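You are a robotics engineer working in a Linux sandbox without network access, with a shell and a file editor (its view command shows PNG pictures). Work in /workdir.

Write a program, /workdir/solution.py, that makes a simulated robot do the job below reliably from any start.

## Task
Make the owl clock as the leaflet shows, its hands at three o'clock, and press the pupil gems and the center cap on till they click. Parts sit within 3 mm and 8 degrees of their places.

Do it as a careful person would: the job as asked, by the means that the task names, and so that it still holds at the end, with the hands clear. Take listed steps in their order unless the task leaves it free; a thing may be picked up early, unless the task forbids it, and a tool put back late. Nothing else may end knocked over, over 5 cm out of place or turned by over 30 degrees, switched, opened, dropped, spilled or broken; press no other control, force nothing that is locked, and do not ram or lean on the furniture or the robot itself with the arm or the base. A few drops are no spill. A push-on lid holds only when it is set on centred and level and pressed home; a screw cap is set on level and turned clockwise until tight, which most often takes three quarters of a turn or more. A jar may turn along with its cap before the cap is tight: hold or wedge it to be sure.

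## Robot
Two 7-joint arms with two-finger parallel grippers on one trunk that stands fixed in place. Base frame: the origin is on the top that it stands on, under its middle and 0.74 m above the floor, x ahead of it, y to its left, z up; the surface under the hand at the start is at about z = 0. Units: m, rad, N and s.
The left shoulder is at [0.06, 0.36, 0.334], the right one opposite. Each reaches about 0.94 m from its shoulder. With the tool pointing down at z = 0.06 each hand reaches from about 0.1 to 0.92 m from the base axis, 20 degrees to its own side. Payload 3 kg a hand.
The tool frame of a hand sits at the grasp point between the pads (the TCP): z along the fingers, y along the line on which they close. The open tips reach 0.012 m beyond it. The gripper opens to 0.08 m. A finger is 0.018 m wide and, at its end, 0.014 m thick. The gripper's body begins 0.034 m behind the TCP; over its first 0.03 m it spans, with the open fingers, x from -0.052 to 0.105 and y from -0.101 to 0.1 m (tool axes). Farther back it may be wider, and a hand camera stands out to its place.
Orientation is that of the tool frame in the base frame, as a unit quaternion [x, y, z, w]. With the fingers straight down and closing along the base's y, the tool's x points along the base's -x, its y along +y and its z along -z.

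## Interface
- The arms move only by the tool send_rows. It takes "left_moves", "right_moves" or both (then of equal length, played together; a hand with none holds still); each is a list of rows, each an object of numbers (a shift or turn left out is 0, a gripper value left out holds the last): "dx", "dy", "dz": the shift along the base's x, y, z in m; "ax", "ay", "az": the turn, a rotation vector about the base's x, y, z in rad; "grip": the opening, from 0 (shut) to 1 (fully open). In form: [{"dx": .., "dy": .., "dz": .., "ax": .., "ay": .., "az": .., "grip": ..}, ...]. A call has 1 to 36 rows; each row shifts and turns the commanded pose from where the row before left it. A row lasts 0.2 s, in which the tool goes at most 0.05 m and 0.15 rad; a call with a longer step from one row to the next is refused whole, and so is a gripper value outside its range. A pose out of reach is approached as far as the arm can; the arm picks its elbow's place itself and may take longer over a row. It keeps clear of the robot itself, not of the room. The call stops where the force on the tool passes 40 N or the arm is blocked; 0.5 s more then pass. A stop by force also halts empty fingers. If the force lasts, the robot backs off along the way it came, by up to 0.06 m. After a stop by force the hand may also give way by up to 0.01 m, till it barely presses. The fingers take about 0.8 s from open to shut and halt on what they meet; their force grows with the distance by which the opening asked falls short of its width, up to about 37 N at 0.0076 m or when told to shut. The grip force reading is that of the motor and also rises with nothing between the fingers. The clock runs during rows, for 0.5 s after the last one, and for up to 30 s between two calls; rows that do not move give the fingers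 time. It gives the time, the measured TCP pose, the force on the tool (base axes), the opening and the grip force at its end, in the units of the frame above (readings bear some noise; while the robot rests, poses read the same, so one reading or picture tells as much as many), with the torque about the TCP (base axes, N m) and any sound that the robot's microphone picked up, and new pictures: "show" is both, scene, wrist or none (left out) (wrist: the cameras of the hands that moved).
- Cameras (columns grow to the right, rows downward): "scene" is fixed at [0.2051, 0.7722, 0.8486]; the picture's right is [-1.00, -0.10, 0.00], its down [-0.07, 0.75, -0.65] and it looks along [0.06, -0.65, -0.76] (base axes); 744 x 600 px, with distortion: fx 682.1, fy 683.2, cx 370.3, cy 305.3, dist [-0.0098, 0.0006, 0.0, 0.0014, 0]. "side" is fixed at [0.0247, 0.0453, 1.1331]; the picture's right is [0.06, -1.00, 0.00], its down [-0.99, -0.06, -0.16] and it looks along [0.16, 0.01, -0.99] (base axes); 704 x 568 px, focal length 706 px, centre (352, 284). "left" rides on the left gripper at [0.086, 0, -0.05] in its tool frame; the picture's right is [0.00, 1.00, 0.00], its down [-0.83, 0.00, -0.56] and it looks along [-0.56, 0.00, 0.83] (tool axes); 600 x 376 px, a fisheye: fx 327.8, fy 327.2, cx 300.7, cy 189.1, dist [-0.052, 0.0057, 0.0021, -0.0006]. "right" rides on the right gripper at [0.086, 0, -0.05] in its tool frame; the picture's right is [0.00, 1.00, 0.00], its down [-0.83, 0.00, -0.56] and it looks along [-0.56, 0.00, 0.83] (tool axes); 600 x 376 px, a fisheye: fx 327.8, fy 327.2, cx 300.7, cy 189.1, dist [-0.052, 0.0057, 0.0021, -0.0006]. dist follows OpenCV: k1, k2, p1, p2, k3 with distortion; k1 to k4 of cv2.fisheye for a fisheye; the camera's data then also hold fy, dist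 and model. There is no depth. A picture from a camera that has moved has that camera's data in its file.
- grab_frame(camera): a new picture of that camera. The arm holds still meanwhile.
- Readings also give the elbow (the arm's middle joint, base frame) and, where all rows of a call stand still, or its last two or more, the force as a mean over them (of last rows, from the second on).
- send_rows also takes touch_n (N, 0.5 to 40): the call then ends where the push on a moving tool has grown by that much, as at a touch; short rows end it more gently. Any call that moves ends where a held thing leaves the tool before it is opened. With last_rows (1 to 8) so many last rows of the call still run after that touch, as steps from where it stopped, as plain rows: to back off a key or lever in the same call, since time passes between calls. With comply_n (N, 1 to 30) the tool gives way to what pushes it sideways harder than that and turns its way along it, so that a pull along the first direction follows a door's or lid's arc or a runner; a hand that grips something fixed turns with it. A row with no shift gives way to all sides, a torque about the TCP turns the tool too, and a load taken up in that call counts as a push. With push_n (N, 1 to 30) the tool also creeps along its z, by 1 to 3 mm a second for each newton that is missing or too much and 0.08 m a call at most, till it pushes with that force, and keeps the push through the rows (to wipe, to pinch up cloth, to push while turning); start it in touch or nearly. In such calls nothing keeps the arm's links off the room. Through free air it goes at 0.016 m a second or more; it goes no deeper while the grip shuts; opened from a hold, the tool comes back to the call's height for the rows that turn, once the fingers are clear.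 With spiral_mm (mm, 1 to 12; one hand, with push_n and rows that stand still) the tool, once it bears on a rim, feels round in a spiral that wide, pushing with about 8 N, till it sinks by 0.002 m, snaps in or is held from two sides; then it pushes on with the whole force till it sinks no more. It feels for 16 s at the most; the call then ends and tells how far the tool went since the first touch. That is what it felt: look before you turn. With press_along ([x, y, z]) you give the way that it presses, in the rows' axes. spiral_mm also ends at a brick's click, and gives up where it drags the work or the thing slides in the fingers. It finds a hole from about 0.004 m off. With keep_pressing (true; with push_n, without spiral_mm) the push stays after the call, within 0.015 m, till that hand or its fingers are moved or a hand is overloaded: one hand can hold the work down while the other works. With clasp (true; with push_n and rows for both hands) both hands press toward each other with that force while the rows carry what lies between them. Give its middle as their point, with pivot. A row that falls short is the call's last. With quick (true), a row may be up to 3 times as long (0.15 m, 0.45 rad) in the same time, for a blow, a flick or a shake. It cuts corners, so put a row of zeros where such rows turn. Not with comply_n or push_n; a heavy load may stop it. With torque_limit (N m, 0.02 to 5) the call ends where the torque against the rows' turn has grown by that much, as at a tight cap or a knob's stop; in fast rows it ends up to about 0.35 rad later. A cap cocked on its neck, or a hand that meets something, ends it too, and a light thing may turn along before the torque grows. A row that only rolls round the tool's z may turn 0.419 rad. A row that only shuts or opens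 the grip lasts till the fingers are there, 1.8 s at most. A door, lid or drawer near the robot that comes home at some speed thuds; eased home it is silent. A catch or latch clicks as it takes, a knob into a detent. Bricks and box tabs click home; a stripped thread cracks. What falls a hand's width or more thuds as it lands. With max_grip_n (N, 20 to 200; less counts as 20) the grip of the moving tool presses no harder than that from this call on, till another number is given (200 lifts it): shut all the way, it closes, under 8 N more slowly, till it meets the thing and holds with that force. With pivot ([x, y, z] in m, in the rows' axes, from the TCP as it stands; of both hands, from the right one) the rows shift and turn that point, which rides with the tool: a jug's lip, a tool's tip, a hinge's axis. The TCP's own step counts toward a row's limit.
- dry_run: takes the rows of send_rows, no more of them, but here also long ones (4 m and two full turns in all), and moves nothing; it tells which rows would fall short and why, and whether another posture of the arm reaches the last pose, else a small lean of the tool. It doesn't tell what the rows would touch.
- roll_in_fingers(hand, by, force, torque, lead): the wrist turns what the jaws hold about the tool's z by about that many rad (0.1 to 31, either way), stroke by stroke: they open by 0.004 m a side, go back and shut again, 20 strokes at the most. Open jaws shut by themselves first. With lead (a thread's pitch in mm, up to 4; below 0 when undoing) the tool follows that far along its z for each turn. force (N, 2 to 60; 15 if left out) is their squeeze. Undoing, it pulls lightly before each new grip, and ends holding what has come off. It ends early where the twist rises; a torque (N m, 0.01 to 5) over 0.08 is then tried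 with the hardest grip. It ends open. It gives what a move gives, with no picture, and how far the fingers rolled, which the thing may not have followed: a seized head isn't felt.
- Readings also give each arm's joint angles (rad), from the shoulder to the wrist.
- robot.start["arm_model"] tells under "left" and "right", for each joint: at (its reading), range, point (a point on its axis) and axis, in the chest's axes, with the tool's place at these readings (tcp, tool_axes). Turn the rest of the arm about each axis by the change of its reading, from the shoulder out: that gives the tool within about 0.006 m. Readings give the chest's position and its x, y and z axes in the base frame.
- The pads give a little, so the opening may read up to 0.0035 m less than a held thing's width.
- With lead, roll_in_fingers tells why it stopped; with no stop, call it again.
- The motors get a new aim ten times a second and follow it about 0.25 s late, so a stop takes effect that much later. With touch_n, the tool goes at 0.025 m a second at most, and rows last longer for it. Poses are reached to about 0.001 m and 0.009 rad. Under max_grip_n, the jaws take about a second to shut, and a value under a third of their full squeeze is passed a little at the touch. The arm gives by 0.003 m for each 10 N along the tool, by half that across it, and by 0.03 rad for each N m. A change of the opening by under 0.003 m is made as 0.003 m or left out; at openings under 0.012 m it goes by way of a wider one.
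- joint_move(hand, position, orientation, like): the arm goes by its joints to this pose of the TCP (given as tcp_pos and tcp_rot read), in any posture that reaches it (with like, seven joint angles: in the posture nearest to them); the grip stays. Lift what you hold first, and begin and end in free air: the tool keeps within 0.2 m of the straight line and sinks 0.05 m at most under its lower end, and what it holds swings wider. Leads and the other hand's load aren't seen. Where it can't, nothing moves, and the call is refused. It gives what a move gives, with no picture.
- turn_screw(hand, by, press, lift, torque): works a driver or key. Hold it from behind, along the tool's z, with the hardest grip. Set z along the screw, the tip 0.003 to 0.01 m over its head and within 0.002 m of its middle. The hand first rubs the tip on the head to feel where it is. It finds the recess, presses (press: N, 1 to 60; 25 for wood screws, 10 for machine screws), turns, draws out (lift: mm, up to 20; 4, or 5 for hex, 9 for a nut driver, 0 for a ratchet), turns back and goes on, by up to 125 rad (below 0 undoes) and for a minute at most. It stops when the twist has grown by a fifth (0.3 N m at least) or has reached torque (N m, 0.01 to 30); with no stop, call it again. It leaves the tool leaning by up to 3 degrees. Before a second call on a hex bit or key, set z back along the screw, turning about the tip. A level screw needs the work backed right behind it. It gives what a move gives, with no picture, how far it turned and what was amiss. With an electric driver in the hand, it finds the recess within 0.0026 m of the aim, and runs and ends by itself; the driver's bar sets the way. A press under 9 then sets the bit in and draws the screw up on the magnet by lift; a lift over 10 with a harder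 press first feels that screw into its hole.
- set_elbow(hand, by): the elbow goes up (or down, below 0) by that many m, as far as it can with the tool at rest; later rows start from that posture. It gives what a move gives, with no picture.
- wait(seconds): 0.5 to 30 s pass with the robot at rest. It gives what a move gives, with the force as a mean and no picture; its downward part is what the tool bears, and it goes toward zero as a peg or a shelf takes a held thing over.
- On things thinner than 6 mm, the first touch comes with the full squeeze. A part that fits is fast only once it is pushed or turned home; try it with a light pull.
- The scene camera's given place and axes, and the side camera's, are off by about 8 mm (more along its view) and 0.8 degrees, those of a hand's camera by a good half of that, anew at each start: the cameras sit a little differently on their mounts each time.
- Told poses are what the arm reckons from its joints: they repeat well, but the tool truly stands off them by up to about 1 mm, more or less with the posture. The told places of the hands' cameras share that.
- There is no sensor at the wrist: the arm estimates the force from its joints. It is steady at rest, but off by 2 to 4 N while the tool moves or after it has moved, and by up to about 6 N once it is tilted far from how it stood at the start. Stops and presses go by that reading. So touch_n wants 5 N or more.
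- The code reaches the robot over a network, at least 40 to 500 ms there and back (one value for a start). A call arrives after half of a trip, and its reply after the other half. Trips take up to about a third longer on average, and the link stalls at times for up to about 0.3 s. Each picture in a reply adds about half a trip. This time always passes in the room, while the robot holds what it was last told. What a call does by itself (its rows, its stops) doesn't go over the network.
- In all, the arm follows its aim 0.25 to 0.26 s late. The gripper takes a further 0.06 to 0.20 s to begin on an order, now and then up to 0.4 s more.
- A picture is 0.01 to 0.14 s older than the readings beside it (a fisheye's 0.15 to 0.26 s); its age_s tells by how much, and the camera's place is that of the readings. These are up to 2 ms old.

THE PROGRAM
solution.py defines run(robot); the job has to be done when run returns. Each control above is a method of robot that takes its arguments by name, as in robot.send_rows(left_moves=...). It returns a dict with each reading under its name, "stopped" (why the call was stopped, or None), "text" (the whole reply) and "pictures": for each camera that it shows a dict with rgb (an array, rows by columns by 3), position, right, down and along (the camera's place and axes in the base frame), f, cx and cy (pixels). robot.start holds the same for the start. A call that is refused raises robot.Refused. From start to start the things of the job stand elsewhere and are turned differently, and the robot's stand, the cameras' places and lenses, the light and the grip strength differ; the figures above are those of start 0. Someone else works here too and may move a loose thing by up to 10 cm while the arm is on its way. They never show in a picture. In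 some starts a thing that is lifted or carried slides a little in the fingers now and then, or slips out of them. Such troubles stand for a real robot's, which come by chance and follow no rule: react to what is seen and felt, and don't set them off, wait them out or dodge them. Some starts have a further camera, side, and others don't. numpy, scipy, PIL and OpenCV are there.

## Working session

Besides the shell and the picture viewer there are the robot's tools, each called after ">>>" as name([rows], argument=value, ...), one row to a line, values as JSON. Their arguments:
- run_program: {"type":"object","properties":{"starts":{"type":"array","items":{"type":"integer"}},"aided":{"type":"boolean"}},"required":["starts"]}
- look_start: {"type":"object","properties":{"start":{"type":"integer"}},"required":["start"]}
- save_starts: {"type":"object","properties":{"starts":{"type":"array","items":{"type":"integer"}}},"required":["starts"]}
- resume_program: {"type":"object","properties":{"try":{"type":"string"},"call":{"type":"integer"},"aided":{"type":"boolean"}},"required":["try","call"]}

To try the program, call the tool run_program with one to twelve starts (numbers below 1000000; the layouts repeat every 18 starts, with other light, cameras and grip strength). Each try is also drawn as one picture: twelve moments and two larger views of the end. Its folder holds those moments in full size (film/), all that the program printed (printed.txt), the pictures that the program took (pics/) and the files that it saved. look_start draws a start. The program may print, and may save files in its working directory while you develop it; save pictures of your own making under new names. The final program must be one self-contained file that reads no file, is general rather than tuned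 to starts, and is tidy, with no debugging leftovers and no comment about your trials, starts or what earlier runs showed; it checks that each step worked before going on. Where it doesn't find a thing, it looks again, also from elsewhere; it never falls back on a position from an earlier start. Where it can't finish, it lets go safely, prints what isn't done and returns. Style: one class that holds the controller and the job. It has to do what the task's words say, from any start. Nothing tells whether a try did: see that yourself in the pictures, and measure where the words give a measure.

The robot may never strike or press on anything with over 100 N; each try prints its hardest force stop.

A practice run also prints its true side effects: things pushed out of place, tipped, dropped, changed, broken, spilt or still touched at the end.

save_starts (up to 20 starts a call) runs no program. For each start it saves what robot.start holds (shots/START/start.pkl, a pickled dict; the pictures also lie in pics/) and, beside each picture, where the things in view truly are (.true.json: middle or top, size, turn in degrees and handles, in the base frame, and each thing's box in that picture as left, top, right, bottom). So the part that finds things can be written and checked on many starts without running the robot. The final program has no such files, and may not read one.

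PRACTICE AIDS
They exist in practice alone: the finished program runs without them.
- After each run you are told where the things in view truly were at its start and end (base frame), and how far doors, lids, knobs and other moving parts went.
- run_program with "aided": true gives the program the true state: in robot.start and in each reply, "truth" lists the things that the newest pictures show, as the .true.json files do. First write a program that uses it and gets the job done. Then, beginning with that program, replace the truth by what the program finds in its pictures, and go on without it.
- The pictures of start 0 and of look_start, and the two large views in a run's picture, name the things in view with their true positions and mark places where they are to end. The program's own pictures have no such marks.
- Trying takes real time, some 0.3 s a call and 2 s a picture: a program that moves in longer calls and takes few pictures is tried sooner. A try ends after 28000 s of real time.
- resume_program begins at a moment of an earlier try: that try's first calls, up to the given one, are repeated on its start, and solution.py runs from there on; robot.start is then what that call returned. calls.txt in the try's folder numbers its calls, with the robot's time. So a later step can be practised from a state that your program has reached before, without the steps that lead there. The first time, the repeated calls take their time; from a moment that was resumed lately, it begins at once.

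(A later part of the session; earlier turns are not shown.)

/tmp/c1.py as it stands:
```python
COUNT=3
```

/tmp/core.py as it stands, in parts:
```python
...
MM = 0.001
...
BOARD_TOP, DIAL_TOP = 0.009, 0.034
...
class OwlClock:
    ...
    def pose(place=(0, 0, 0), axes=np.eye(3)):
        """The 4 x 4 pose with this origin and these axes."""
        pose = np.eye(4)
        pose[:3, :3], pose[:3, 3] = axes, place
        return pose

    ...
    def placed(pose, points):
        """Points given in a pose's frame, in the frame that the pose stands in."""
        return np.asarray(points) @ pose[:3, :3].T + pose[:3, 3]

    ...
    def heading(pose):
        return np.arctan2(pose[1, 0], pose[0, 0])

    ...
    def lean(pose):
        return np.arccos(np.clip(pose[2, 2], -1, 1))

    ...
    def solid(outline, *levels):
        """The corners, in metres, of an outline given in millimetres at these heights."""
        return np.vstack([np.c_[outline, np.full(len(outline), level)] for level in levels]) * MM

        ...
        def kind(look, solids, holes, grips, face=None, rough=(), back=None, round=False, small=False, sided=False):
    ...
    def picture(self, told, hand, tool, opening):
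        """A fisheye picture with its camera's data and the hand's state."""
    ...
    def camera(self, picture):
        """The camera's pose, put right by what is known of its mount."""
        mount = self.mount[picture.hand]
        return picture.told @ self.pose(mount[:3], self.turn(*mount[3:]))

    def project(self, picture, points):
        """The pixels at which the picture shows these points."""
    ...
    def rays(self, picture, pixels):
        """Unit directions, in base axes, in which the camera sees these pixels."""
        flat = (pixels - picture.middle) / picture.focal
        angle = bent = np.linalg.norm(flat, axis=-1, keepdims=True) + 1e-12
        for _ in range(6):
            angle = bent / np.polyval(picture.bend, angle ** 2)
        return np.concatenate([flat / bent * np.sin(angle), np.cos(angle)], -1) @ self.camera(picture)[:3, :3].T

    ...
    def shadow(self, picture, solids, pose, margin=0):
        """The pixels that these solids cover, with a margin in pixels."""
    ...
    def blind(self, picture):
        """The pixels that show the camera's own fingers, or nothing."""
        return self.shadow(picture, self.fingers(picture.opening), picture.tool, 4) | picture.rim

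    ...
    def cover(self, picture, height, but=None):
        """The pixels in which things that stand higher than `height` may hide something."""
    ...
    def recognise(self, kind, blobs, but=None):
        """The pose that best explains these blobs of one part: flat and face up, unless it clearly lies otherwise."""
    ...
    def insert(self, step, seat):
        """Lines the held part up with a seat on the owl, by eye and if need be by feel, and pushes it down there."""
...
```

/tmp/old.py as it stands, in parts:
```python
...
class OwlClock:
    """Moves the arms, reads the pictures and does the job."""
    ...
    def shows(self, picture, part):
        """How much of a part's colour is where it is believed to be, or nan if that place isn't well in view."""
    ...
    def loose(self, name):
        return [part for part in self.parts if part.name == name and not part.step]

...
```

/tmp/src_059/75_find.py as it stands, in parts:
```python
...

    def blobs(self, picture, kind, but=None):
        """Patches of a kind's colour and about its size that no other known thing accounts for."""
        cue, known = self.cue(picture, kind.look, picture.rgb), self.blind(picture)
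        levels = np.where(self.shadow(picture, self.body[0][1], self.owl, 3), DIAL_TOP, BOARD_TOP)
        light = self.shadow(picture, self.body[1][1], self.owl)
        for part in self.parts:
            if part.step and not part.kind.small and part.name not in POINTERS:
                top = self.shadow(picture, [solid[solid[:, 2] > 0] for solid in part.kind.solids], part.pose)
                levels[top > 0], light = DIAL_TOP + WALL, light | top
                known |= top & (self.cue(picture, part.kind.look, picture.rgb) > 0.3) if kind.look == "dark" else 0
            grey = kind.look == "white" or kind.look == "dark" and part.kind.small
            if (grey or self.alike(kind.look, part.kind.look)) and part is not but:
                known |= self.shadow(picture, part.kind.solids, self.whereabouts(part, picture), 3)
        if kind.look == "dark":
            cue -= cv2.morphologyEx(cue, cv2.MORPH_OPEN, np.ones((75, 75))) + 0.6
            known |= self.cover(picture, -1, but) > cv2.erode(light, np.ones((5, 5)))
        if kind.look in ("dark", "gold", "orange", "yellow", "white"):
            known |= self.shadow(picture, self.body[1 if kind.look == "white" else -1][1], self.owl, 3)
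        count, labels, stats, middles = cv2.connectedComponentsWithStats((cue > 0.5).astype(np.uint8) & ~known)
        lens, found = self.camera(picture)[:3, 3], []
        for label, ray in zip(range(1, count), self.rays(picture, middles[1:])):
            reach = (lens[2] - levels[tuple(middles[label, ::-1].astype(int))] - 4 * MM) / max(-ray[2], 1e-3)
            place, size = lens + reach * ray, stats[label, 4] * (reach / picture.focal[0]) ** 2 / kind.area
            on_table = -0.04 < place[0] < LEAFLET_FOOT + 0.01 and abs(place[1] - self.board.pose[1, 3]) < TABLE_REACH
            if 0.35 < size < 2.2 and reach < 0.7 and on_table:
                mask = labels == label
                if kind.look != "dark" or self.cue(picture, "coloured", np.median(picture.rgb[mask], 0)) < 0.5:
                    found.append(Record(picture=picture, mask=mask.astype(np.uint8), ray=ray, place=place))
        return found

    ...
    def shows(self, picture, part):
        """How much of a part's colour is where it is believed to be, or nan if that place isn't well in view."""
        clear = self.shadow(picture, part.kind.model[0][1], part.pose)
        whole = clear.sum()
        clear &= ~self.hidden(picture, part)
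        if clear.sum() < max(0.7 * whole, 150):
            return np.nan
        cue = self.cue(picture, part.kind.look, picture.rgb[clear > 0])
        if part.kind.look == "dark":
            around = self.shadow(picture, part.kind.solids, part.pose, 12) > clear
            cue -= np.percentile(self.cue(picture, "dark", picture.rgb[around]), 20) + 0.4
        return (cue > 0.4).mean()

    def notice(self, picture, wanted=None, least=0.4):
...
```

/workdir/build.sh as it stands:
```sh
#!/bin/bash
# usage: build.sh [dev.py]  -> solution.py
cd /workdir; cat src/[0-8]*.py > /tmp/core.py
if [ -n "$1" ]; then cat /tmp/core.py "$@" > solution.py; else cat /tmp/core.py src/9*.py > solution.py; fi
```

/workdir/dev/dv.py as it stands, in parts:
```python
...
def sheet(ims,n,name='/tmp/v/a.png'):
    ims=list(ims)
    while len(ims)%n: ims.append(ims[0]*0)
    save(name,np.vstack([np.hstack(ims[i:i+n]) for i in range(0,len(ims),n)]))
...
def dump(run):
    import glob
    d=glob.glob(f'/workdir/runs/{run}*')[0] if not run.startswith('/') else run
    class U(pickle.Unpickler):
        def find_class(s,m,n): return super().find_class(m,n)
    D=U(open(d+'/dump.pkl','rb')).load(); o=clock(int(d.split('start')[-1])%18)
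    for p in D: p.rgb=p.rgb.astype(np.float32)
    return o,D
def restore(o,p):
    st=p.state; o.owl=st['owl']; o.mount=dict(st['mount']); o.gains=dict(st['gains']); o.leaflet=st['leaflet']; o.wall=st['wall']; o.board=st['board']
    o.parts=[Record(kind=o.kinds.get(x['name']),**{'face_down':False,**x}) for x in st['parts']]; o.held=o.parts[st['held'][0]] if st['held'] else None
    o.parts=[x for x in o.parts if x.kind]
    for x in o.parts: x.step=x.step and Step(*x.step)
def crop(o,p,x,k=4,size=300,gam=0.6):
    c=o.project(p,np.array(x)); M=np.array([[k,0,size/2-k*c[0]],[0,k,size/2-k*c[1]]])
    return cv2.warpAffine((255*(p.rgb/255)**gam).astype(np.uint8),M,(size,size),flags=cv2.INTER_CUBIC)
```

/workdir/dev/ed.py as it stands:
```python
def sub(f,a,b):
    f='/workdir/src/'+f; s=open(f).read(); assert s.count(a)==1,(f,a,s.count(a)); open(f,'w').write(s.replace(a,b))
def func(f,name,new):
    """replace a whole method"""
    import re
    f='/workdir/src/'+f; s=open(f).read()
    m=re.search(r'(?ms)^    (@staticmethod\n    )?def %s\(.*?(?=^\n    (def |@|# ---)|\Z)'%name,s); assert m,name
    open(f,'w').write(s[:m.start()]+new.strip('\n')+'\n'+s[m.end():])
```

View /tmp/v/a.png

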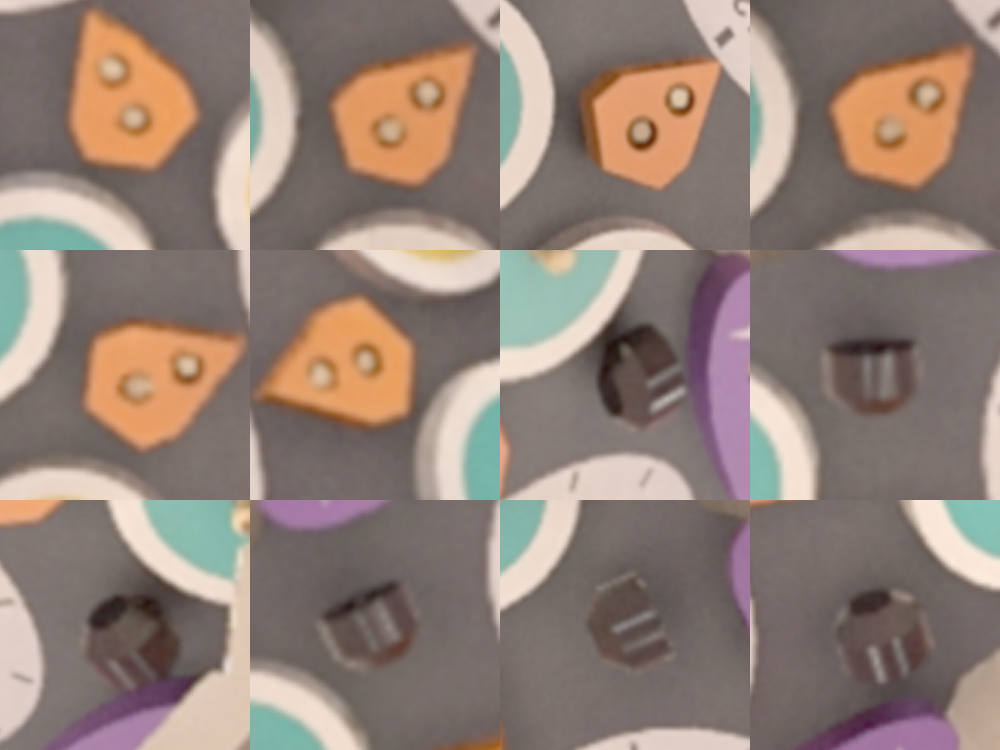

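```bash
cd /workdir && cat > /tmp/a.py <<'E'
import sys; sys.path.insert(0,'/workdir/dev')
from dv import *
o,D=dump('059_start241')
G=o.kinds['gem']
def pblobs(s,picture,thr=0.16):
    plate=s.shadow(picture,[solid[solid[:,2]>-MM] for solid in s.body[0][1]],s.owl)
    plate=cv2.erode(plate,np.ones((7,7)))
    for _,solids in (s.body[1],*s.body[-2:]): plate&=~s.shadow(picture,solids,s.owl,3)
    plate&=~(s.cover(picture,DIAL_TOP)|s.blind(picture))
    if plate.sum()<500: return [],plate,plate
    d=np.linalg.norm(np.log((picture.rgb+6)/(np.median(picture.rgb[plate>0],0)+6)),axis=2)/3**.5
    m=((cv2.GaussianBlur(d,(0,0),1)>thr)&(plate>0)).astype(np.uint8)
    m=cv2.morphologyEx(m,cv2.MORPH_CLOSE,np.ones((5,5)))&plate
    count,labels,stats,middles=cv2.connectedComponentsWithStats(m)
    lens,found=s.camera(picture)[:3,3],[]
    for label,ray in zip(range(1,count),s.rays(picture,middles[1:])):
        reach=(lens[2]-DIAL_TOP-4*MM)/max(-ray[2],1e-3)
        place,size=lens+reach*ray,stats[label,4]*(reach/picture.focal[0])**2/G.area
        if .35<size<2.2: found.append(Record(picture=picture,mask=(labels==label).astype(np.uint8),ray=ray,place=place,size=size))
    return found,plate,m
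if __name__=='__main__':
  ims=[];B={}
  for n in (126,127,144,164,166,171,174,175,194,229,230,231,232,234,236,237,238,239,240,256,257,258):
    p=D[n]; restore(o,p); o.parts=[x for x in o.parts if x.step]
    f,plate,m=pblobs(o,p,0.13)
    out=[]
    for b in f:
        r=o.recognise(G,[b]); loc=o.placed(np.linalg.inv(o.owl),b.place)*1e3
        out.append('%s sz%.1f s%.2f'%(loc.round(),b.size,r.support))
        if np.linalg.norm(loc[:2]-[67,-45])<15: B[n]=b
    print(n,p.by,out)
    if n in (127,171,230,234,239,257):
        q=copy.copy(p) if 0 else p; a=(255*(p.rgb/255)**.5).astype(np.uint8); a[m>0]=(255,0,0); a[(plate>0)&(m==0),1]+=40
        c=o.project(p,o.placed(o.owl,[.03,0,0])); M=np.array([[1,0,165-c[0]],[0,1,165-c[1]]]); ims.append(cv2.warpAffine(a,M,(330,330)))
  sheet(ims,3)
  for a,b in ((126,127),(229,230),(230,231),(231,232),(236,237),(237,238),(238,239),(239,240),(256,257),(257,258)):
    if a in B and b in B:
        restore(o,D[b]); o.parts=[x for x in o.parts if x.step]
        r=o.recognise(G,[B[a],B[b]]); print(a,b,'s%.2f'%r.support,o.placed(r.pose,G.middle)*1e3,np.degrees([o.lean(r.pose),o.heading(r.pose)]),r.pose[:3,2])
E
rm -f /tmp/v/a.png; python3 /tmp/a.py
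```

```text
126 look ['[-58.  28.   4.] sz0.9 s0.21', '[-59. -30.   4.] sz0.6 s0.21', '[ 79. -14.   4.] sz0.4 s0.00']
127 look ['[-58.  29.   4.] sz0.8 s0.16', '[-36.  56.   4.] sz0.6 s0.13', '[-58. -29.   4.] sz0.6 s0.19', '[26. 56.  4.] sz0.5 s0.31', '[79. 58.  4.] sz1.7 s0.16', '[137.  60.   4.] sz1.3 s0.26']
144 look ['[-57.  29.   4.] sz0.7 s0.24', '[-58. -30.   4.] sz0.5 s0.20', '[49. 42.  4.] sz0.4 s0.17']
164 look ['[-58.  30.   5.] sz0.6 s0.21', '[16. 54.  5.] sz1.0 s0.21']
166 look ['[ 66. -42.   5.] sz2.0 s0.54', '[18. 53.  5.] sz1.7 s0.13', '[80. 63.  5.] sz0.5 s0.15', '[132.  62.   5.] sz0.7 s0.43']
171 look ['[129. -49.   5.] sz1.7 s0.00', '[36. 53.  5.] sz0.4 s0.16', '[69. 20.  5.] sz0.5 s0.00', '[141.  54.   5.] sz1.0 s0.36']
174 look ['[72. 31.  5.] sz1.7 s0.00', '[33. 54.  5.] sz0.8 s0.24', '[ 83. -12.   5.] sz0.4 s0.05']
175 look ['[119. -61.   5.] sz0.5 s0.21', '[ 62. -45.   5.] sz2.0 s0.61']
194 look ['[-60.  32.   5.] sz0.6 s0.00', '[ 8. 56.  5.] sz1.1 s0.10', '[82. 63.  5.] sz0.4 s0.14', '[132.  62.   5.] sz0.5 s0.41']
229 look ['[137.  34.   4.] sz2.0 s0.14', '[129. -43.   4.] sz1.0 s0.17']
230 look ['[137. -15.   4.] sz1.4 s0.20', '[ 63. -46.   4.] sz1.6 s0.65', '[142.  58.   4.] sz1.7 s0.12', '[38. 55.  4.] sz0.6 s0.16']
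231 look ['[120.   9.   4.] sz1.0 s0.00', '[50. 58.  4.] sz0.4 s0.00', '[141. -47.   4.] sz2.0 s0.00', '[ 63. -42.   4.] sz1.3 s0.77']
232 look ['[119. -60.   4.] sz0.5 s0.24', '[ 65. -45.   4.] sz1.6 s0.42']
234 look ['[-59. -30.   4.] sz0.5 s0.22', '[ 64. -45.   4.] sz1.4 s0.64', '[143. -61.   4.] sz0.7 s0.35', '[-57.  26.   4.] sz0.8 s0.21', '[-5. 55.  4.] sz0.4 s0.27', '[145.  54.   4.] sz0.5 s0.30']
236 look ['[132. -59.   5.] sz2.1 s0.00', '[35. 49.  5.] sz0.5 s0.11', '[142.  52.   5.] sz0.9 s0.33']
237 look ['[-15. -56.   5.] sz0.4 s0.11', '[133. -31.   5.] sz0.9 s0.13']
238 look ['[138. -18.   5.] sz1.6 s0.17', '[ 64. -45.   5.] sz1.6 s0.94', '[138.  59.   5.] sz2.0 s0.12', '[35. 55.  5.] sz0.5 s0.16']
239 look ['[131.  15.   5.] sz0.6 s0.00', '[49. 58.  5.] sz0.4 s0.00', '[141. -46.   5.] sz2.0 s0.11', '[93. -4.  5.] sz0.4 s0.00', '[ 64. -42.   5.] sz1.4 s0.84']
240 look ['[119. -61.   5.] sz0.4 s0.20', '[ 67. -44.   5.] sz1.8 s0.43']
256 look ['[-60. -32.   4.] sz0.5 s0.31', '[-61.  24.   4.] sz0.7 s0.17', '[100. -63.   4.] sz0.5 s0.29', '[17. 53.  4.] sz1.0 s0.25', '[141. -62.   4.] sz0.4 s0.44']
257 look ['[ 97. -62.   4.] sz0.4 s0.21', '[118.   7.   4.] sz0.4 s0.00', '[140.  57.   4.] sz1.1 s0.35', '[83. 60.  4.] sz0.4 s0.24', '[30. 52.  4.] sz1.3 s0.13', '[-58.  13.   4.] sz0.4 s0.35']
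258 look ['[35. 56.  4.] sz1.2 s0.20', '[-56.  29.   4.] sz0.5 s0.16']
230 231 s0.00 [360.23 -29.65  16.27] [  0. -36.] [ 0. -0.  1.]
231 232 s0.79 [369.45 -23.69  42.89] [89.99 68.36] [0.37 0.93 0.  ]
238 239 s0.88 [366.23 -26.59  40.  ] [52.9  39.25] [0.62 0.5  0.6 ]
239 240 s0.70 [368.68 -27.24  43.4 ] [90.   62.29] [-0.46 -0.89 -0.  ]
```

View /tmp/v/a.png

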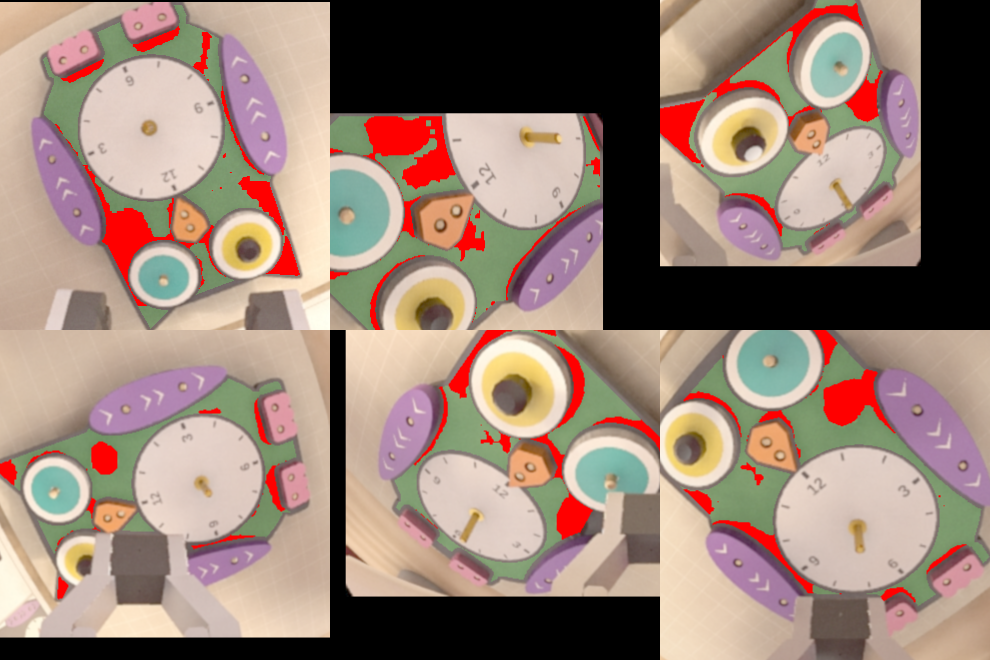

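```bash
cd /workdir && rm -rf /tmp/src_061 && cp -r src /tmp/src_061 && cat > /tmp/e.py <<'E'
import sys; sys.path.insert(0,'/workdir/dev')
from ed import *
sub('75_find.py','''    def blobs(self, picture, kind, but=None):
''','''    def gem_cue(self, picture, but):
        """How much darker each pixel is than its ground, and the owl's bare plate, on which a little counts much."""
        cue = self.cue(picture, "dark", picture.rgb)
        plate = self.shadow(picture, [solid[solid[:, 2] > -MM] for solid in self.body[0][1]], self.owl)
        taken = self.shadow(picture, self.body[1][1] + self.body[-2][1], self.owl, 3) | self.blind(picture)
        bare = cv2.erode(plate, np.ones((7, 7))) > (taken | self.cover(picture, DIAL_TOP, but))
        darker = cue - cv2.morphologyEx(cue, cv2.MORPH_OPEN, np.ones((75, 75))) - 0.6
        if bare.any():
            even = np.where(bare, cue, np.median(cue[bare])) - np.median(cue[bare])
            even -= cv2.blur(np.minimum(even, 0.15).clip(-0.15), (75, 75))
            darker[bare] = 2.5 * cv2.morphologyEx(even, cv2.MORPH_CLOSE, np.ones((7, 7)))[bare]
        return darker, bare

    def blobs(self, picture, kind, but=None):
''')
sub('75_find.py','''            cue -= cv2.morphologyEx(cue, cv2.MORPH_OPEN, np.ones((75, 75))) + 0.6
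            known |= self.cover(picture, -1, but) > cv2.erode(light, np.ones((5, 5)))
''','''            cue, bare = self.gem_cue(picture, but)
            known |= self.cover(picture, -1, but) > (cv2.erode(light, np.ones((5, 5))) | bare)
''')
E
python3 /tmp/e.py; cat > /tmp/a.py <<'E'
import sys; sys.path.insert(0,'/workdir/dev')
from dv import *
o,D=dump('059_start241')
G=o.kinds['gem']
ims=[];B={}
for n in (126,127,144,164,166,171,174,175,194,229,230,231,232,234,236,237,238,239,240,256,257,258):
    p=D[n]; restore(o,p); o.parts=[x for x in o.parts if x.step]
    f=[b for b in o.blobs(p,G) if b.place[2]>0.03]; c,plate=o.gem_cue(p,None); m=(c>.5)&plate
    out=[]
    for b in f:
        r=o.recognise(G,[b]); loc=o.placed(np.linalg.inv(o.owl),b.place)*1e3
        out.append('%s s%.2f'%(loc.round(),r.support))
        if np.linalg.norm(loc[:2]-[67,-45])<15: B[n]=b
    print(n,p.by,out)
    if n in (127,171,230,234,239,257):
        a=(255*(p.rgb/255)**.5).astype(np.uint8); a[m>0]=(255,0,0); a[(plate>0)&(m==0),1]+=40
        c=o.project(p,o.placed(o.owl,[.03,0,0])); M=np.array([[1,0,165-c[0]],[0,1,165-c[1]]]); ims.append(cv2.warpAffine(a,M,(330,330)))
sheet(ims,3)
for a,b in ((126,127),(229,230),(230,231),(231,232),(236,237),(237,238),(238,239),(239,240),(256,257),(257,258)):
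    if a in B and b in B:
        restore(o,D[b]); o.parts=[x for x in o.parts if x.step]
        r=o.recognise(G,[B[a],B[b]]); print(a,b,'s%.2f'%r.support,o.placed(r.pose,G.middle)*1e3,np.degrees([o.lean(r.pose),o.heading(r.pose)]),r.pose[:3,2])
E
rm -f /tmp/v/a.png; python3 /tmp/a.py
```

```text
126 look ['[-58.  29.   4.] s0.22', '[-59. -30.   4.] s0.21']
127 look ['[-58.  29.   4.] s0.27', '[-58. -28.   4.] s0.18', '[28. 56.  4.] s0.23']
144 look ['[-58.  30.   4.] s0.19', '[-58. -30.   4.] s0.20']
164 look ['[-58.  29.   5.] s0.19', '[17. 54.  5.] s0.25']
166 look ['[-60.  39.   5.] s0.00', '[ 66. -42.   5.] s0.56', '[17. 54.  5.] s0.11']
171 look ['[ 66. -44.   5.] s0.44', '[127. -49.  14.] s0.13', '[39. 54.  5.] s0.00']
174 look ['[35. 54.  5.] s0.27', '[ 83. -12.   5.] s0.05']
175 look ['[119. -61.   5.] s0.21', '[ 66. -46.   5.] s0.44']
194 look ['[-61.  32.   5.] s0.00', '[ 63. -45.   5.] s0.64', '[ 8. 56.  5.] s0.08']
229 look ['[125.  12.   4.] s0.16', '[ 66. -48.   4.] s0.26', '[129. -39.  13.] s0.09']
230 look ['[136. -38.   4.] s0.21', '[136.  19.   4.] s0.00', '[ 63. -46.   4.] s0.65', '[38. 55.  4.] s0.24']
231 look ['[132.  15.   4.] s0.10', '[52. 58.  4.] s0.00', '[141. -47.   4.] s0.00', '[ 63. -43.   4.] s0.74']
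232 look ['[119. -60.   4.] s0.20', '[ 66. -46.   4.] s0.41']
234 look ['[-59. -30.   4.] s0.18', '[ 64. -45.   4.] s0.67', '[-57.  26.   4.] s0.21', '[-4. 55.  4.] s0.27']
236 look ['[ 65. -45.   5.] s0.44', '[129. -56.   5.] s0.00', '[37. 49.  5.] s0.11']
237 look ['[112.   7.   5.] s0.00', '[ 67. -47.   5.] s0.45', '[133. -28.  14.] s0.07']
238 look ['[138. -14.   5.] s0.22', '[ 64. -46.   5.] s0.94', '[38. 55.  5.] s0.16']
239 look ['[132.  15.   5.] s0.00', '[52. 58.  5.] s0.00', '[141. -47.   5.] s0.00', '[ 64. -43.   5.] s0.88']
240 look ['[120. -60.   5.] s0.20', '[ 66. -46.   5.] s0.32']
256 look ['[-60. -33.   4.] s0.00', '[ 47. -49.   4.] s0.17', '[-61.  23.   4.] s0.17', '[101. -63.   4.] s0.29', '[18. 53.  4.] s0.19']
257 look ['[ 97. -62.   4.] s0.21', '[ 63. -50.   4.] s0.13', '[30. 52.  4.] s0.17']
258 look ['[36. 57.  4.] s0.20', '[-56.  29.   4.] s0.16']
229 230 s0.73 [371.7  -25.13  42.98] [  90.01 -161.05] [ 0.95  0.32 -0.  ]
230 231 s0.83 [366.11 -28.88  38.53] [ 74.88 -27.66] [ 0.86 -0.45  0.26]
231 232 s0.80 [369.45 -23.69  42.89] [90.   68.31] [0.37 0.93 0.  ]
236 237 s0.58 [371.11 -25.42  43.21] [89.99 11.31] [0.98 0.2  0.  ]
237 238 s0.59 [371.8 -26.7  43. ] [ 90.   159.28] [ 0.94 -0.35 -0.  ]
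238 239 s0.89 [366.66 -26.45  40.48] [52.61 39.09] [0.62 0.5  0.61]
239 240 s0.84 [369.42 -23.9   42.66] [89.99 67.68] [0.38 0.93 0.  ]
```

View /tmp/v/a.png

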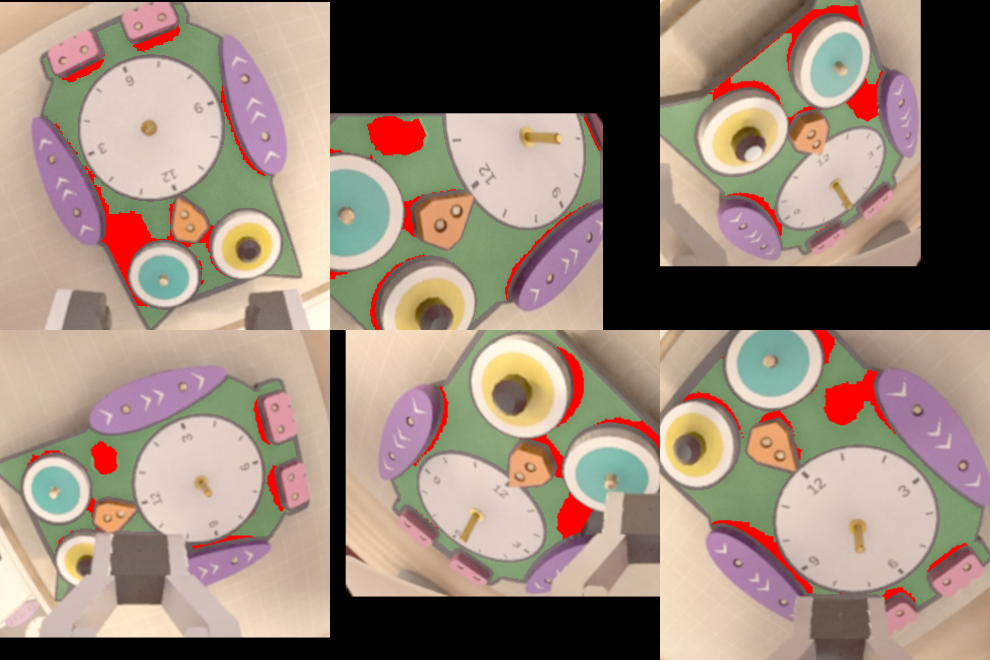

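```bash
cd /workdir && cat > /tmp/e.py <<'E'
import sys; sys.path.insert(0,'/workdir/dev')
from ed import *
func('75_find.py','gem_cue','''    def gem_cue(self, picture, but):
        """How much darker each pixel is than its ground, and the owl's bare plate, where a faint wide patch counts."""
        cue = self.cue(picture, "dark", picture.rgb)
        darker = cue - cv2.morphologyEx(cue, cv2.MORPH_OPEN, np.ones((75, 75))) - 0.6
        plate = self.shadow(picture, [solid[solid[:, 2] > -MM] for solid in self.body[0][1]], self.owl)
        taken = self.shadow(picture, self.body[1][1] + self.body[-2][1], self.owl, 3) | self.blind(picture)
        bare = cv2.erode(plate, np.ones((7, 7))) > (taken | self.cover(picture, DIAL_TOP, but))
        if bare.any():
            faint = (cue - np.median(cue[bare])) * bare
            faint -= cv2.blur(np.clip(faint, -0.15, 0.15), (75, 75))
            size = int(8 * MM * picture.focal[0] / np.linalg.norm(self.camera(picture)[:3, 3] - self.owl[:3, 3])) | 1
            faint = cv2.morphologyEx(cv2.morphologyEx(faint, cv2.MORPH_CLOSE, np.ones((7, 7))) * bare, cv2.MORPH_OPEN,
                                     cv2.getStructuringElement(cv2.MORPH_ELLIPSE, (size, size)))
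            darker[bare] = 2.5 * faint[bare]
        return darker, bare
''')
sub('75_find.py','''        cue = self.cue(picture, part.kind.look, picture.rgb[clear > 0])
        if part.kind.look == "dark":
            around = self.shadow(picture, part.kind.solids, part.pose, 12) > clear
            cue -= np.percentile(self.cue(picture, "dark", picture.rgb[around]), 20) + 0.4
        return (cue > 0.4).mean()
''','''        if part.kind.look == "dark":
            return (self.gem_cue(picture, part)[0][clear > 0] > 0.3).mean()
        return (self.cue(picture, part.kind.look, picture.rgb[clear > 0]) > 0.4).mean()
''')
E
python3 /tmp/e.py; awk 'length>120{print FILENAME": "FNR" "length}' src/*.py; rm -f /tmp/v/a.png; python3 /tmp/a.py; ls -d runs/05[369]*/dump.pkl | wc -l
```

```text
126 look []
127 look []
144 look []
164 look []
166 look ['[ 62. -40.   5.] s0.47', '[29. 51.  5.] s0.17']
171 look ['[ 66. -44.   5.] s0.39']
174 look ['[ 67. -47.   5.] s0.17']
175 look ['[ 67. -46.   5.] s0.31']
194 look ['[ 63. -41.   5.] s0.64']
229 look ['[ 66. -46.   4.] s0.43']
230 look ['[ 62. -45.   4.] s0.69']
231 look ['[141. -54.   4.] s0.14', '[ 63. -43.   4.] s0.84']
232 look ['[ 66. -47.   4.] s0.38']
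234 look ['[ 64. -45.   4.] s0.67']
236 look ['[ 65. -45.   5.] s0.40', '[136. -53.   5.] s0.18']
237 look ['[ 67. -47.   5.] s0.40']
238 look ['[ 64. -45.   5.] s0.94']
239 look ['[141. -54.   5.] s0.14', '[ 64. -43.   5.] s0.84']
240 look ['[ 68. -47.   5.] s0.30']
256 look ['[ 62. -48.   4.] s0.42']
257 look ['[ 65. -48.   4.] s0.64']
258 look []
229 230 s0.68 [371.99 -25.23  44.2 ] [58.4   1.02] [0.85 0.02 0.52]
230 231 s0.92 [369.37 -23.8   42.91] [  90.   -106.36] [ 0.28  0.96 -0.  ]
231 232 s0.82 [369.42 -23.68  42.88] [90.   67.92] [0.38 0.93 0.  ]
236 237 s0.52 [371.28 -25.31  43.11] [89.99 14.03] [0.97 0.24 0.  ]
237 238 s0.70 [371.41 -25.15  42.96] [90.   17.27] [0.95 0.3  0.  ]
238 239 s0.94 [367.13 -25.35  43.03] [ 90.01 -19.71] [-0.94  0.34 -0.  ]
239 240 s0.84 [369.43 -23.89  42.68] [89.99 68.07] [0.37 0.93 0.  ]
256 257 s0.52 [368.48 -25.45  41.81] [ 0.   89.47] [0. 0. 1.]
32
```

```bash
cd /workdir && cat > /tmp/a.py <<'E'
import sys,glob,os; sys.path.insert(0,'/workdir/dev')
from dv import *
os.system('cat /tmp/src_061/[0-8]*.py > /tmp/old.py'); import old
for run in sys.argv[1:]:
    o,D=dump(run); G=o.kinds['gem']; dis=[]; n=0; fp=[]
    for p in D:
        if p.by!='look' or p.state['board'] is None or p.n<10: continue
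        restore(o,p)
        for x in o.loose('gem'):
            if x is o.held: continue
            a,b=old.OwlClock.shows(o,p,x),o.shows(p,x); n+=a==a
            if a==a and (a<.15)!=(b<.15): dis.append((p.n,round(a,2),round(b,2),(x.pose[:3,3]*1e3).round().tolist()))
        if p.n%2: continue
        ob=[b.place for b in old.OwlClock.blobs(o,p,G)]
        for b in o.blobs(p,G):
            if not any(np.linalg.norm(b.place-q)<.003 for q in ob):
                fp.append((round(o.recognise(G,[b]).support,2),p.n))
    print(run,n,dis,'new blobs',len(fp),[(float(a),b) for a,b in sorted(fp)[::-1][:3]],flush=True)
E
(python3 /tmp/a.py $(ls runs | grep 053_) > /tmp/o1 2>&1 &  python3 /tmp/a.py $(ls runs | grep 056_) > /tmp/o2 2>&1; wait); cat /tmp/o1 /tmp/o2 | sed 's/np.float64//g' | cut -c1-260
```

```text
053_start200 22 [] new blobs 3 [(0.17, 12), (0.03, 130), (0.0, 130)]
053_start201 26 [] new blobs 2 [(0.12, 32), (0.0, 134)]
053_start202 20 [] new blobs 5 [(0.26, 64), (0.26, 10), (0.23, 12)]
053_start203 23 [] new blobs 6 [(0.28, 12), (0.07, 106), (0.03, 150)]
053_start204 18 [] new blobs 1 [(0.19, 150)]
053_start205 23 [] new blobs 0 []
053_start206 24 [] new blobs 4 [(0.21, 30), (0.19, 84), (0.17, 66)]
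053_start207 29 [] new blobs 5 [(0.24, 144), (0.22, 144), (0.21, 144)]
053_start208 32 [] new blobs 8 [(0.45, 144), (0.22, 18), (0.14, 144)]
053_start209 19 [] new blobs 4 [(0.27, 76), (0.24, 50), (0.17, 126)]
053_start210 16 [] new blobs 9 [(0.32, 50), (0.32, 10), (0.22, 86)]
053_start211 22 [] new blobs 1 [(0.16, 140)]
056_start212 27 [] new blobs 6 [(0.18, 10), (0.17, 146), (0.15, 106)]
056_start213 33 [] new blobs 2 [(0.15, 142), (0.12, 12)]
056_start214 22 [] new blobs 7 [(0.26, 32), (0.21, 140), (0.19, 10)]
056_start215 25 [] new blobs 5 [(0.37, 140), (0.27, 10), (0.25, 48)]
056_start216 19 [] new blobs 8 [(0.3, 10), (0.29, 144), (0.26, 144)]
056_start217 18 [] new blobs 7 [(0.48, 12), (0.34, 56), (0.23, 40)]
056_start221 25 [] new blobs 9 [(0.26, 114), (0.26, 10), (0.22, 140)]
056_start222 18 [] new blobs 4 [(0.23, 10), (0.09, 10), (0.0, 146)]
056_start225 32 [] new blobs 6 [(0.28, 88), (0.28, 32), (0.25, 144)]
056_start231 29 [] new blobs 5 [(0.38, 144), (0.29, 10), (0.24, 12)]
056_start233 0 [] new blobs 3 [(0.14, 16), (0.14, 16), (0.07, 14)]
056_start235 97 [] new blobs 13 [(0.42, 54), (0.33, 64), (0.22, 12)]
```

```bash
cd /workdir && cat > /tmp/e.py <<'E'
import sys; sys.path.insert(0,'/workdir/dev')
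from ed import *
sub('75_find.py','''        """How much darker each pixel is than its ground, and the owl's bare plate, where a faint wide patch counts."""
''','''        """How much darker each pixel is than its ground, and where the owl's plate is bare.

        The plate is nearly as dark as a gem, so a faint but wide patch counts there, once the gems' turn has come.
        """
''')
sub('75_find.py','''        if bare.any():
''','''        bare &= any(part.step and part.name == "teal eye" for part in self.parts)
        if bare.any():
''')
E
python3 /tmp/e.py; sed -n 420,436p runs/059_start241/log.txt | cut -c1-150; grep -c REFUSED <(head -430 runs/059_start241/log.txt); awk '$2>722 && $2<750' runs/059_start241/calls.txt | tr '\n' ';'
```

```text
 721 #538    fit insert owl [120] s0.98 n255 [-0.1  0.2  0. ] [ 0. -0. -0.]
 722 #539    send r False grip z106.8 [0. 0. 0.] [0. 0. 0.] F[ 0.9  0.4 -0.4] w26.2
 725 #541    send r True grip z106.8 [0.1 0.  0. ] [-0.   0.1  0.1] F[ 0.9  0.6 -0.2] w0.0
 725 #542    SLIP gem at [398.4 -55.7 106.9] pitch 0.0 []
 725 #542   INSERT gem -> False
 725 #542  PUT_ON gem -> False
 728 #544   send r True grip z106.8 [0.1 0.  0. ] [-0.   0.1  0.1] F[ 0.6  0.7 -0.3] w28.1
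 730 #546    send r True grip z156.0 [-0.5 -0.1  0.2] [0.  0.1 0. ] F[ 1.   1.2 -0.8] w0.0
 730 #546   WIPE_OFF right -> None
 730 #546  LAY gem -> None
 738 #552   RECOGNISE -> fit s0.00 True
 743 #555   RECOGNISE -> fit s0.26 False
 757 #562   RECOGNISE -> fit s0.24 False
 762 #565   FORGET gem[341.4 -47.   92.4] h135 l0 -> None
 762 #565  INSPECT gem[341.4 -47.   92.4] h135 l0 -> False
 766 #568   fit keep_track owl [126] s1.00 n412 [ 0.  -0.2 -0.2] [ 0.  -0.   0.2]
 770 #571   fit keep_track owl [127] s0.98 n419 [ 0.1 -0.4 -0.4] [ 0. -0. -0.]
0
539 722.4 s send_rows;540 724.1 s wait;541 725.4 s send_rows;542 725.6 s grab_frame;543 726.6 s send_rows;544 727.9 s send_rows;545 729.1 s send_rows;546 730.4 s send_rows;547 732.2 s joint_move;548 733.4 s wait;549 733.6 s grab_frame;550 736.8 s joint_move;551 738.0 s wait;552 738.2 s grab_frame;553 742.0 s joint_move;554 743.2 s wait;555 743.5 s grab_frame;556 747.1 s joint_move;557 749.4 s joint_move;
```

>>> save_starts(starts=[241])

```text
shots/241: start.pkl, pics/000_scene.true.json, pics/000_right.true.json, pics/000_left.true.json, pics/000_side.true.json
```

```bash
cd /workdir && echo 'COUNT=1' > /tmp/c1.py && python3 dev/resume.py 059_start241 122 /tmp/c1.py && python3 - <<'E'
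import sys; sys.path.insert(0,'/workdir/dev')
from dv import *
o,D=dump('059_start241')
for n in (120,121,122): print(n,D[n].by,D[n].state['held'])
E
```

```text
120 insert [10]
121 look []
122 look []
```

>>> resume_program(try="059_start241", call=546)

```text
start 241: the program ran to its end; ended at 1248 s after 317 calls; force stops 0; side effects: none; picture: runs/063_start241/film.png
truly, at the start (base frame, m): owl clock body middle [0.325, -0.02, 0.036], turned -90.0 degrees; owl wing middle [0.379, 0.315, 0.013], turned 158.0 degrees; yellow eye disc middle [0.448, -0.215, 0.014], turned 29.0 degrees; owl foot middle [0.235, 0.276, 0.014], turned -142.0 degrees; owl wing middle [0.338, -0.336, 0.014], turned 106.0 degrees; teal eye disc middle [0.371, 0.144, 0.014], turned 154.0 degrees; owl foot middle [0.166, 0.231, 0.014], turned -33.0 degrees; owl beak middle [0.408, -0.141, 0.014], turned 93.0 degrees; hour hand middle [0.154, -0.147, 0.01], turned 64.0 degrees; minute hand middle [0.171, -0.24, 0.014], turned 17.0 degrees; pupil gem middle [0.295, 0.143, 0.016], turned 147.0 degrees; pupil gem middle [0.31, 0.18, 0.016], turned -90.0 degrees; center cap middle [0.32, -0.225, 0.016], turned -90.0 degrees; owl clock leaflet middle [0.595, -0.02, 0.133], turned -90.0 degrees; beige project board middle [0.325, -0.02, 0.005], turned -90.0 degrees
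truly, at the end (base frame, m): owl clock body middle [0.325, -0.021, 0.036], turned -90.0 degrees; owl wing middle [0.301, 0.055, 0.039], turned -92.0 degrees; yellow eye disc middle [0.399, 0.013, 0.039], turned 97.0 degrees; owl foot middle [0.213, -0.051, 0.039], turned -90.0 degrees; owl wing middle [0.3, -0.096, 0.039], turned -88.0 degrees; teal eye disc middle [0.398, -0.055, 0.039], turned -81.0 degrees; owl foot middle [0.214, 0.01, 0.039], turned -91.0 degrees; owl beak middle [0.362, -0.021, 0.039], turned -90.0 degrees; hour hand middle [0.153, -0.147, 0.01], turned 64.0 degrees; minute hand middle [0.171, -0.24, 0.014], turned 17.0 degrees; pupil gem middle [0.399, 0.013, 0.05], turned 95.0 degrees; pupil gem middle [0.399, -0.055, 0.05], turned 123.0 degrees; center cap middle [0.32, -0.225, 0.016], turned -90.0 degrees; beige project board middle [0.325, -0.02, 0.005], turned -90.0 degrees; owl clock leaflet middle [0.595, -0.02, 0.133], turned -90.0 degrees
```

```bash
cd /workdir && ./build.sh && grep -v 'fit keep\|  send\|RECOG\|fit pick\|fit insert' $(ls -d runs/062*)/log.txt | cut -c1-170 | head -60
```

```text
ls: cannot access 'runs/062*': No such file or directory
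grep: /log.txt: No such file or directory
```

```bash
cd /workdir && grep -v 'fit keep\|  send\|RECOG\|fit pick\|fit insert' runs/063_start241/log.txt | cut -c1-170 | head -60
```

```text
 763 #19   FORGET gem[341.4 -47.   92.4] h135 l0 -> None
 763 #19  INSPECT gem[341.4 -47.   92.4] h135 l0 -> False
 776 #28  SEARCH gem -> None
 786 #34   FORGET gem[353.8 -65.9  47.2] h102 l180 -> None
 786 #34  INSPECT gem[353.8 -65.9  47.2] h102 l180 -> False
 805 #47  SEARCH gem -> None
 836 #62   FORGET gem[350.9 -68.1  33.9] h-173 l0 -> None
 836 #62  INSPECT gem[350.9 -68.1  33.9] h-173 l0 -> False
 849 #71  SEARCH gem -> None
 860 #77   FORGET gem[354.3 -69.2  34.3] h48 l0 -> None
 860 #77  INSPECT gem[354.3 -69.2  34.3] h48 l0 -> False
 872 #86  SEARCH gem -> None
 883 #92   FORGET gem[354.4 -69.6  34.2] h35 l0 -> None
 883 #92  INSPECT gem[354.4 -69.6  34.2] h35 l0 -> False
 903 #105  SEARCH gem -> None
 920 #115   FORGET gem[ 48.9 -40.7   0. ] h148 l0 -> None
 920 #115  INSPECT gem[ 48.9 -40.7   0. ] h148 l0 -> False
 937 #125  SEARCH gem -> None
 954 #134     REFUSED joint_move it found no way there; nothing moved 
   from [0.97, 0.4, 0.61, 2.13, -0.78, 1.32, -0.94] to [1.32, 0.36, 0.27, 2.08, 0.18, 1.36, 0.34] left
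 954 #135     REFUSED joint_move it found no way there; nothing moved 
   from [0.97, 0.4, 0.61, 2.13, -0.78, 1.32, -0.94] to [1.15, 0.38, 0.44, 2.1, -0.3, 1.34, -0.3] left
 955 #137     REFUSED joint_move it found no way there; nothing moved 
   from [1.05, 0.39, 0.54, 2.12, -0.54, 1.33, -0.62] to [1.15, 0.38, 0.44, 2.1, -0.3, 1.34, -0.3] left
 958 #139     REFUSED joint_move it found no way there; nothing moved 
   from [1.78, 0.35, -0.22, 2.12, -0.1, 1.3, -0.46] to [1.32, 0.36, 0.27, 2.08, 0.18, 1.36, 0.34] left
 958 #140     REFUSED joint_move it found no way there; nothing moved 
   from [1.78, 0.35, -0.22, 2.12, -0.1, 1.3, -0.46] to [1.55, 0.36, 0.03, 2.1, 0.04, 1.33, -0.06] left
 960 #141     FELL left [1.78, 0.351, -0.215, 2.114, -0.093, 1.3, -0.463] [-1.122, -0.56, 0.728, 2.601, -0.058, 1.141, -1.522] room 20 time_s: 959.5 / left_tcp_pos: [0.08
 960 #141    REACH way(left  tot6.5 g0.0 w0 at[  5. -86. 153.] z[-0.25, 0.6, -0.76] yaw-68) -> False
 970 #148   FORGET gem[-17.1 -32.2   0.5] h-179 l0 -> None
 970 #148  INSPECT gem[-17.1 -32.2   0.5] h-179 l0 -> False
 974 #151  SEARCH gem -> None
 983 #157   FORGET gem[ 0.4 23.3  0. ] h-31 l0 -> None
 983 #157  INSPECT gem[ 0.4 23.3  0. ] h-31 l0 -> False
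1010 #173  SEARCH gem -> None
1030 #185   FORGET gem[49.4 19.6  0. ] h165 l0 -> None
1030 #185  INSPECT gem[49.4 19.6  0. ] h165 l0 -> False
1046 #194  SEARCH gem -> None
1052 #196    REACH way(right  tot5.0 g0.0 w0 at[-62. -78. 151.] z[0.07, 0.07, -1.0] yaw45) -> False
1078 #206   FORGET gem[-17.2 -32.9   0.5] h-179 l0 -> None
1078 #206  INSPECT gem[-17.2 -32.9   0.5] h-179 l0 -> False
1101 #217  SEARCH gem -> None
1112 #224   FORGET gem[492.3 175.    9.1] h98 l0 -> None
1112 #224  INSPECT gem[492.3 175.    9.1] h98 l0 -> False
1130 #234  SEARCH gem -> None
1148 #244  INSPECT gem[355.2 -58.2  42.3] h70 l90 TILTED -> True
1148 #244  PLAN gem[355.2 -58.2  42.3] h70 l90 TILTED -> None
1148 #244  MAKE_ROOM .. -> False
1158 #250  INSPECT gem[351.4 -69.4  42.6] h-108 l90 TILTED -> True
1158 #250  PLAN gem[351.4 -69.4  42.6] h-108 l90 TILTED -> way(right False tot2.2 g2.2 w18 at[353. -66.  54.] z[-0.2, -0.61, -0.76] yaw72)
1178 #266  PICK gem[351.4 -68.4  39.3] h-85 l91 TILTED -> True
1185 #270    fit follow_hold dark [75] s0.61 n30 [ 0. -0.  0.] [ 0. -0. -0.]
1195 #277   WIPE_OFF right -> None
1195 #277  LAY gem -> None
1205 #284  INSPECT gem[327.5 118.6   8.8] h-153 l0 -> True
1205 #284  PLAN gem[327.5 118.6   8.8] h-153 l0 -> way(right True tot0.0 g0.0 w18 at[328. 119.  23.] z[0.0, 0.0, -1.0] yaw72)
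1224 #300  PICK gem[327.5 118.1   8.9] h-153 l0 -> True
1229 #304     fit follow_hold dark [82] s1.00 n54 [-0. -0. -0.] [-0.  0.  0.]
1231 #307     fit follow_hold dark [83] s1.00 n54 [-0. -0. -0.] [-0.  0.  0.]
```

```bash
cd /workdir && grep 'RECOG\|INSPECT\|SEARCH' runs/063_start241/log.txt | cut -c1-60 | awk '{printf "%s %s %s | ", $2,$3=="RECOGNISE"?"":$3,$3=="RECOGNISE"?$6:""} /INSPECT/{print ""}' | head -6 | cut -c1-400; cat > /tmp/a.py <<'E'
import sys; sys.path.insert(0,'/workdir/dev')
from dv import *
o,D=dump('063_start241'); G=o.kinds['gem']
g=np.array([0.3515,-0.069,0.042]); ims=[]
for p in D[:32]:
    restore(o,p); u=o.project(p,g); d=np.linalg.norm(o.camera(p)[:3,3]-g)
    if d>0.23 or not(0<u[0]<600 and 0<u[1]<376): continue
    but=(o.loose('gem')+[None])[0]
    c,bare=o.gem_cue(p,but); bl=[b for b in o.blobs(p,G,but) if np.linalg.norm(b.place-g)<.03]
    print(p.n,round(d,2),[(b.place*1e3).round() for b in bl])
    a=crop(o,p,g,k=2.5*d/0.2,size=160,gam=0.5)
    q=Record(**vars(p)); q.rgb=np.dstack([(c>.5)*255*bare,bare*100,sum([b.mask for b in bl],0*p.rim)*255]).astype(np.float32)
    b=crop(o,q,g,k=2.5*d/0.2,size=160,gam=1); cv2.putText(a,str(p.n),(3,14),0,.5,(255,255,0)); ims+=[a,b]
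sheet(ims[:36],6)
E
rm -f /tmp/v/a.png; python3 /tmp/a.py 2>&1 | grep -v Warn | head -30
```

```text
#3  s0.52 | #6  s0.43 | #9  s0.33 | #16  s0.20 | #19 INSPECT  | 
#25  s0.14 | #28  s0.25 | #28  s0.90 | #28  s0.20 | #28 SEARCH  | #34 INSPECT  | 
#43  s0.20 | #47  s0.41 | #47  s0.34 | #47  s0.22 | #47  s0.65 | #47 SEARCH  | #53  s0.14 | #56  s0.14 | #59  s0.14 | #62  s0.28 | #62 INSPECT  | 
#68  s0.19 | #71  s0.18 | #71  s0.09 | #71  s0.75 | #71  s0.25 | #71  s0.17 | #71 SEARCH  | #77 INSPECT  | 
#83  s0.10 | #86  s0.15 | #86  s0.27 | #86  s0.89 | #86  s0.25 | #86  s0.17 | #86 SEARCH  | #92 INSPECT  | 
#98  s0.14 | #101  s0.15 | #101  s0.09 | #101  s0.80 | #101  s0.23 | #105  s0.36 | #105  s0.19 | #105  s0.62 | #105 SEARCH  | #115 INSPECT  | 
0 0.18 [array([354., -66.,  38.])]
1 0.18 [array([355., -69.,  38.])]
2 0.18 [array([356., -66.,  38.])]
3 0.17 []
4 0.17 []
8 0.17 []
9 0.17 []
14 0.17 []
15 0.17 []
16 0.2 []
17 0.15 [array([357., -66.,  38.])]
18 0.11 [array([357., -65.,  38.])]
22 0.17 []
23 0.17 []
27 0.17 []
28 0.17 []
```

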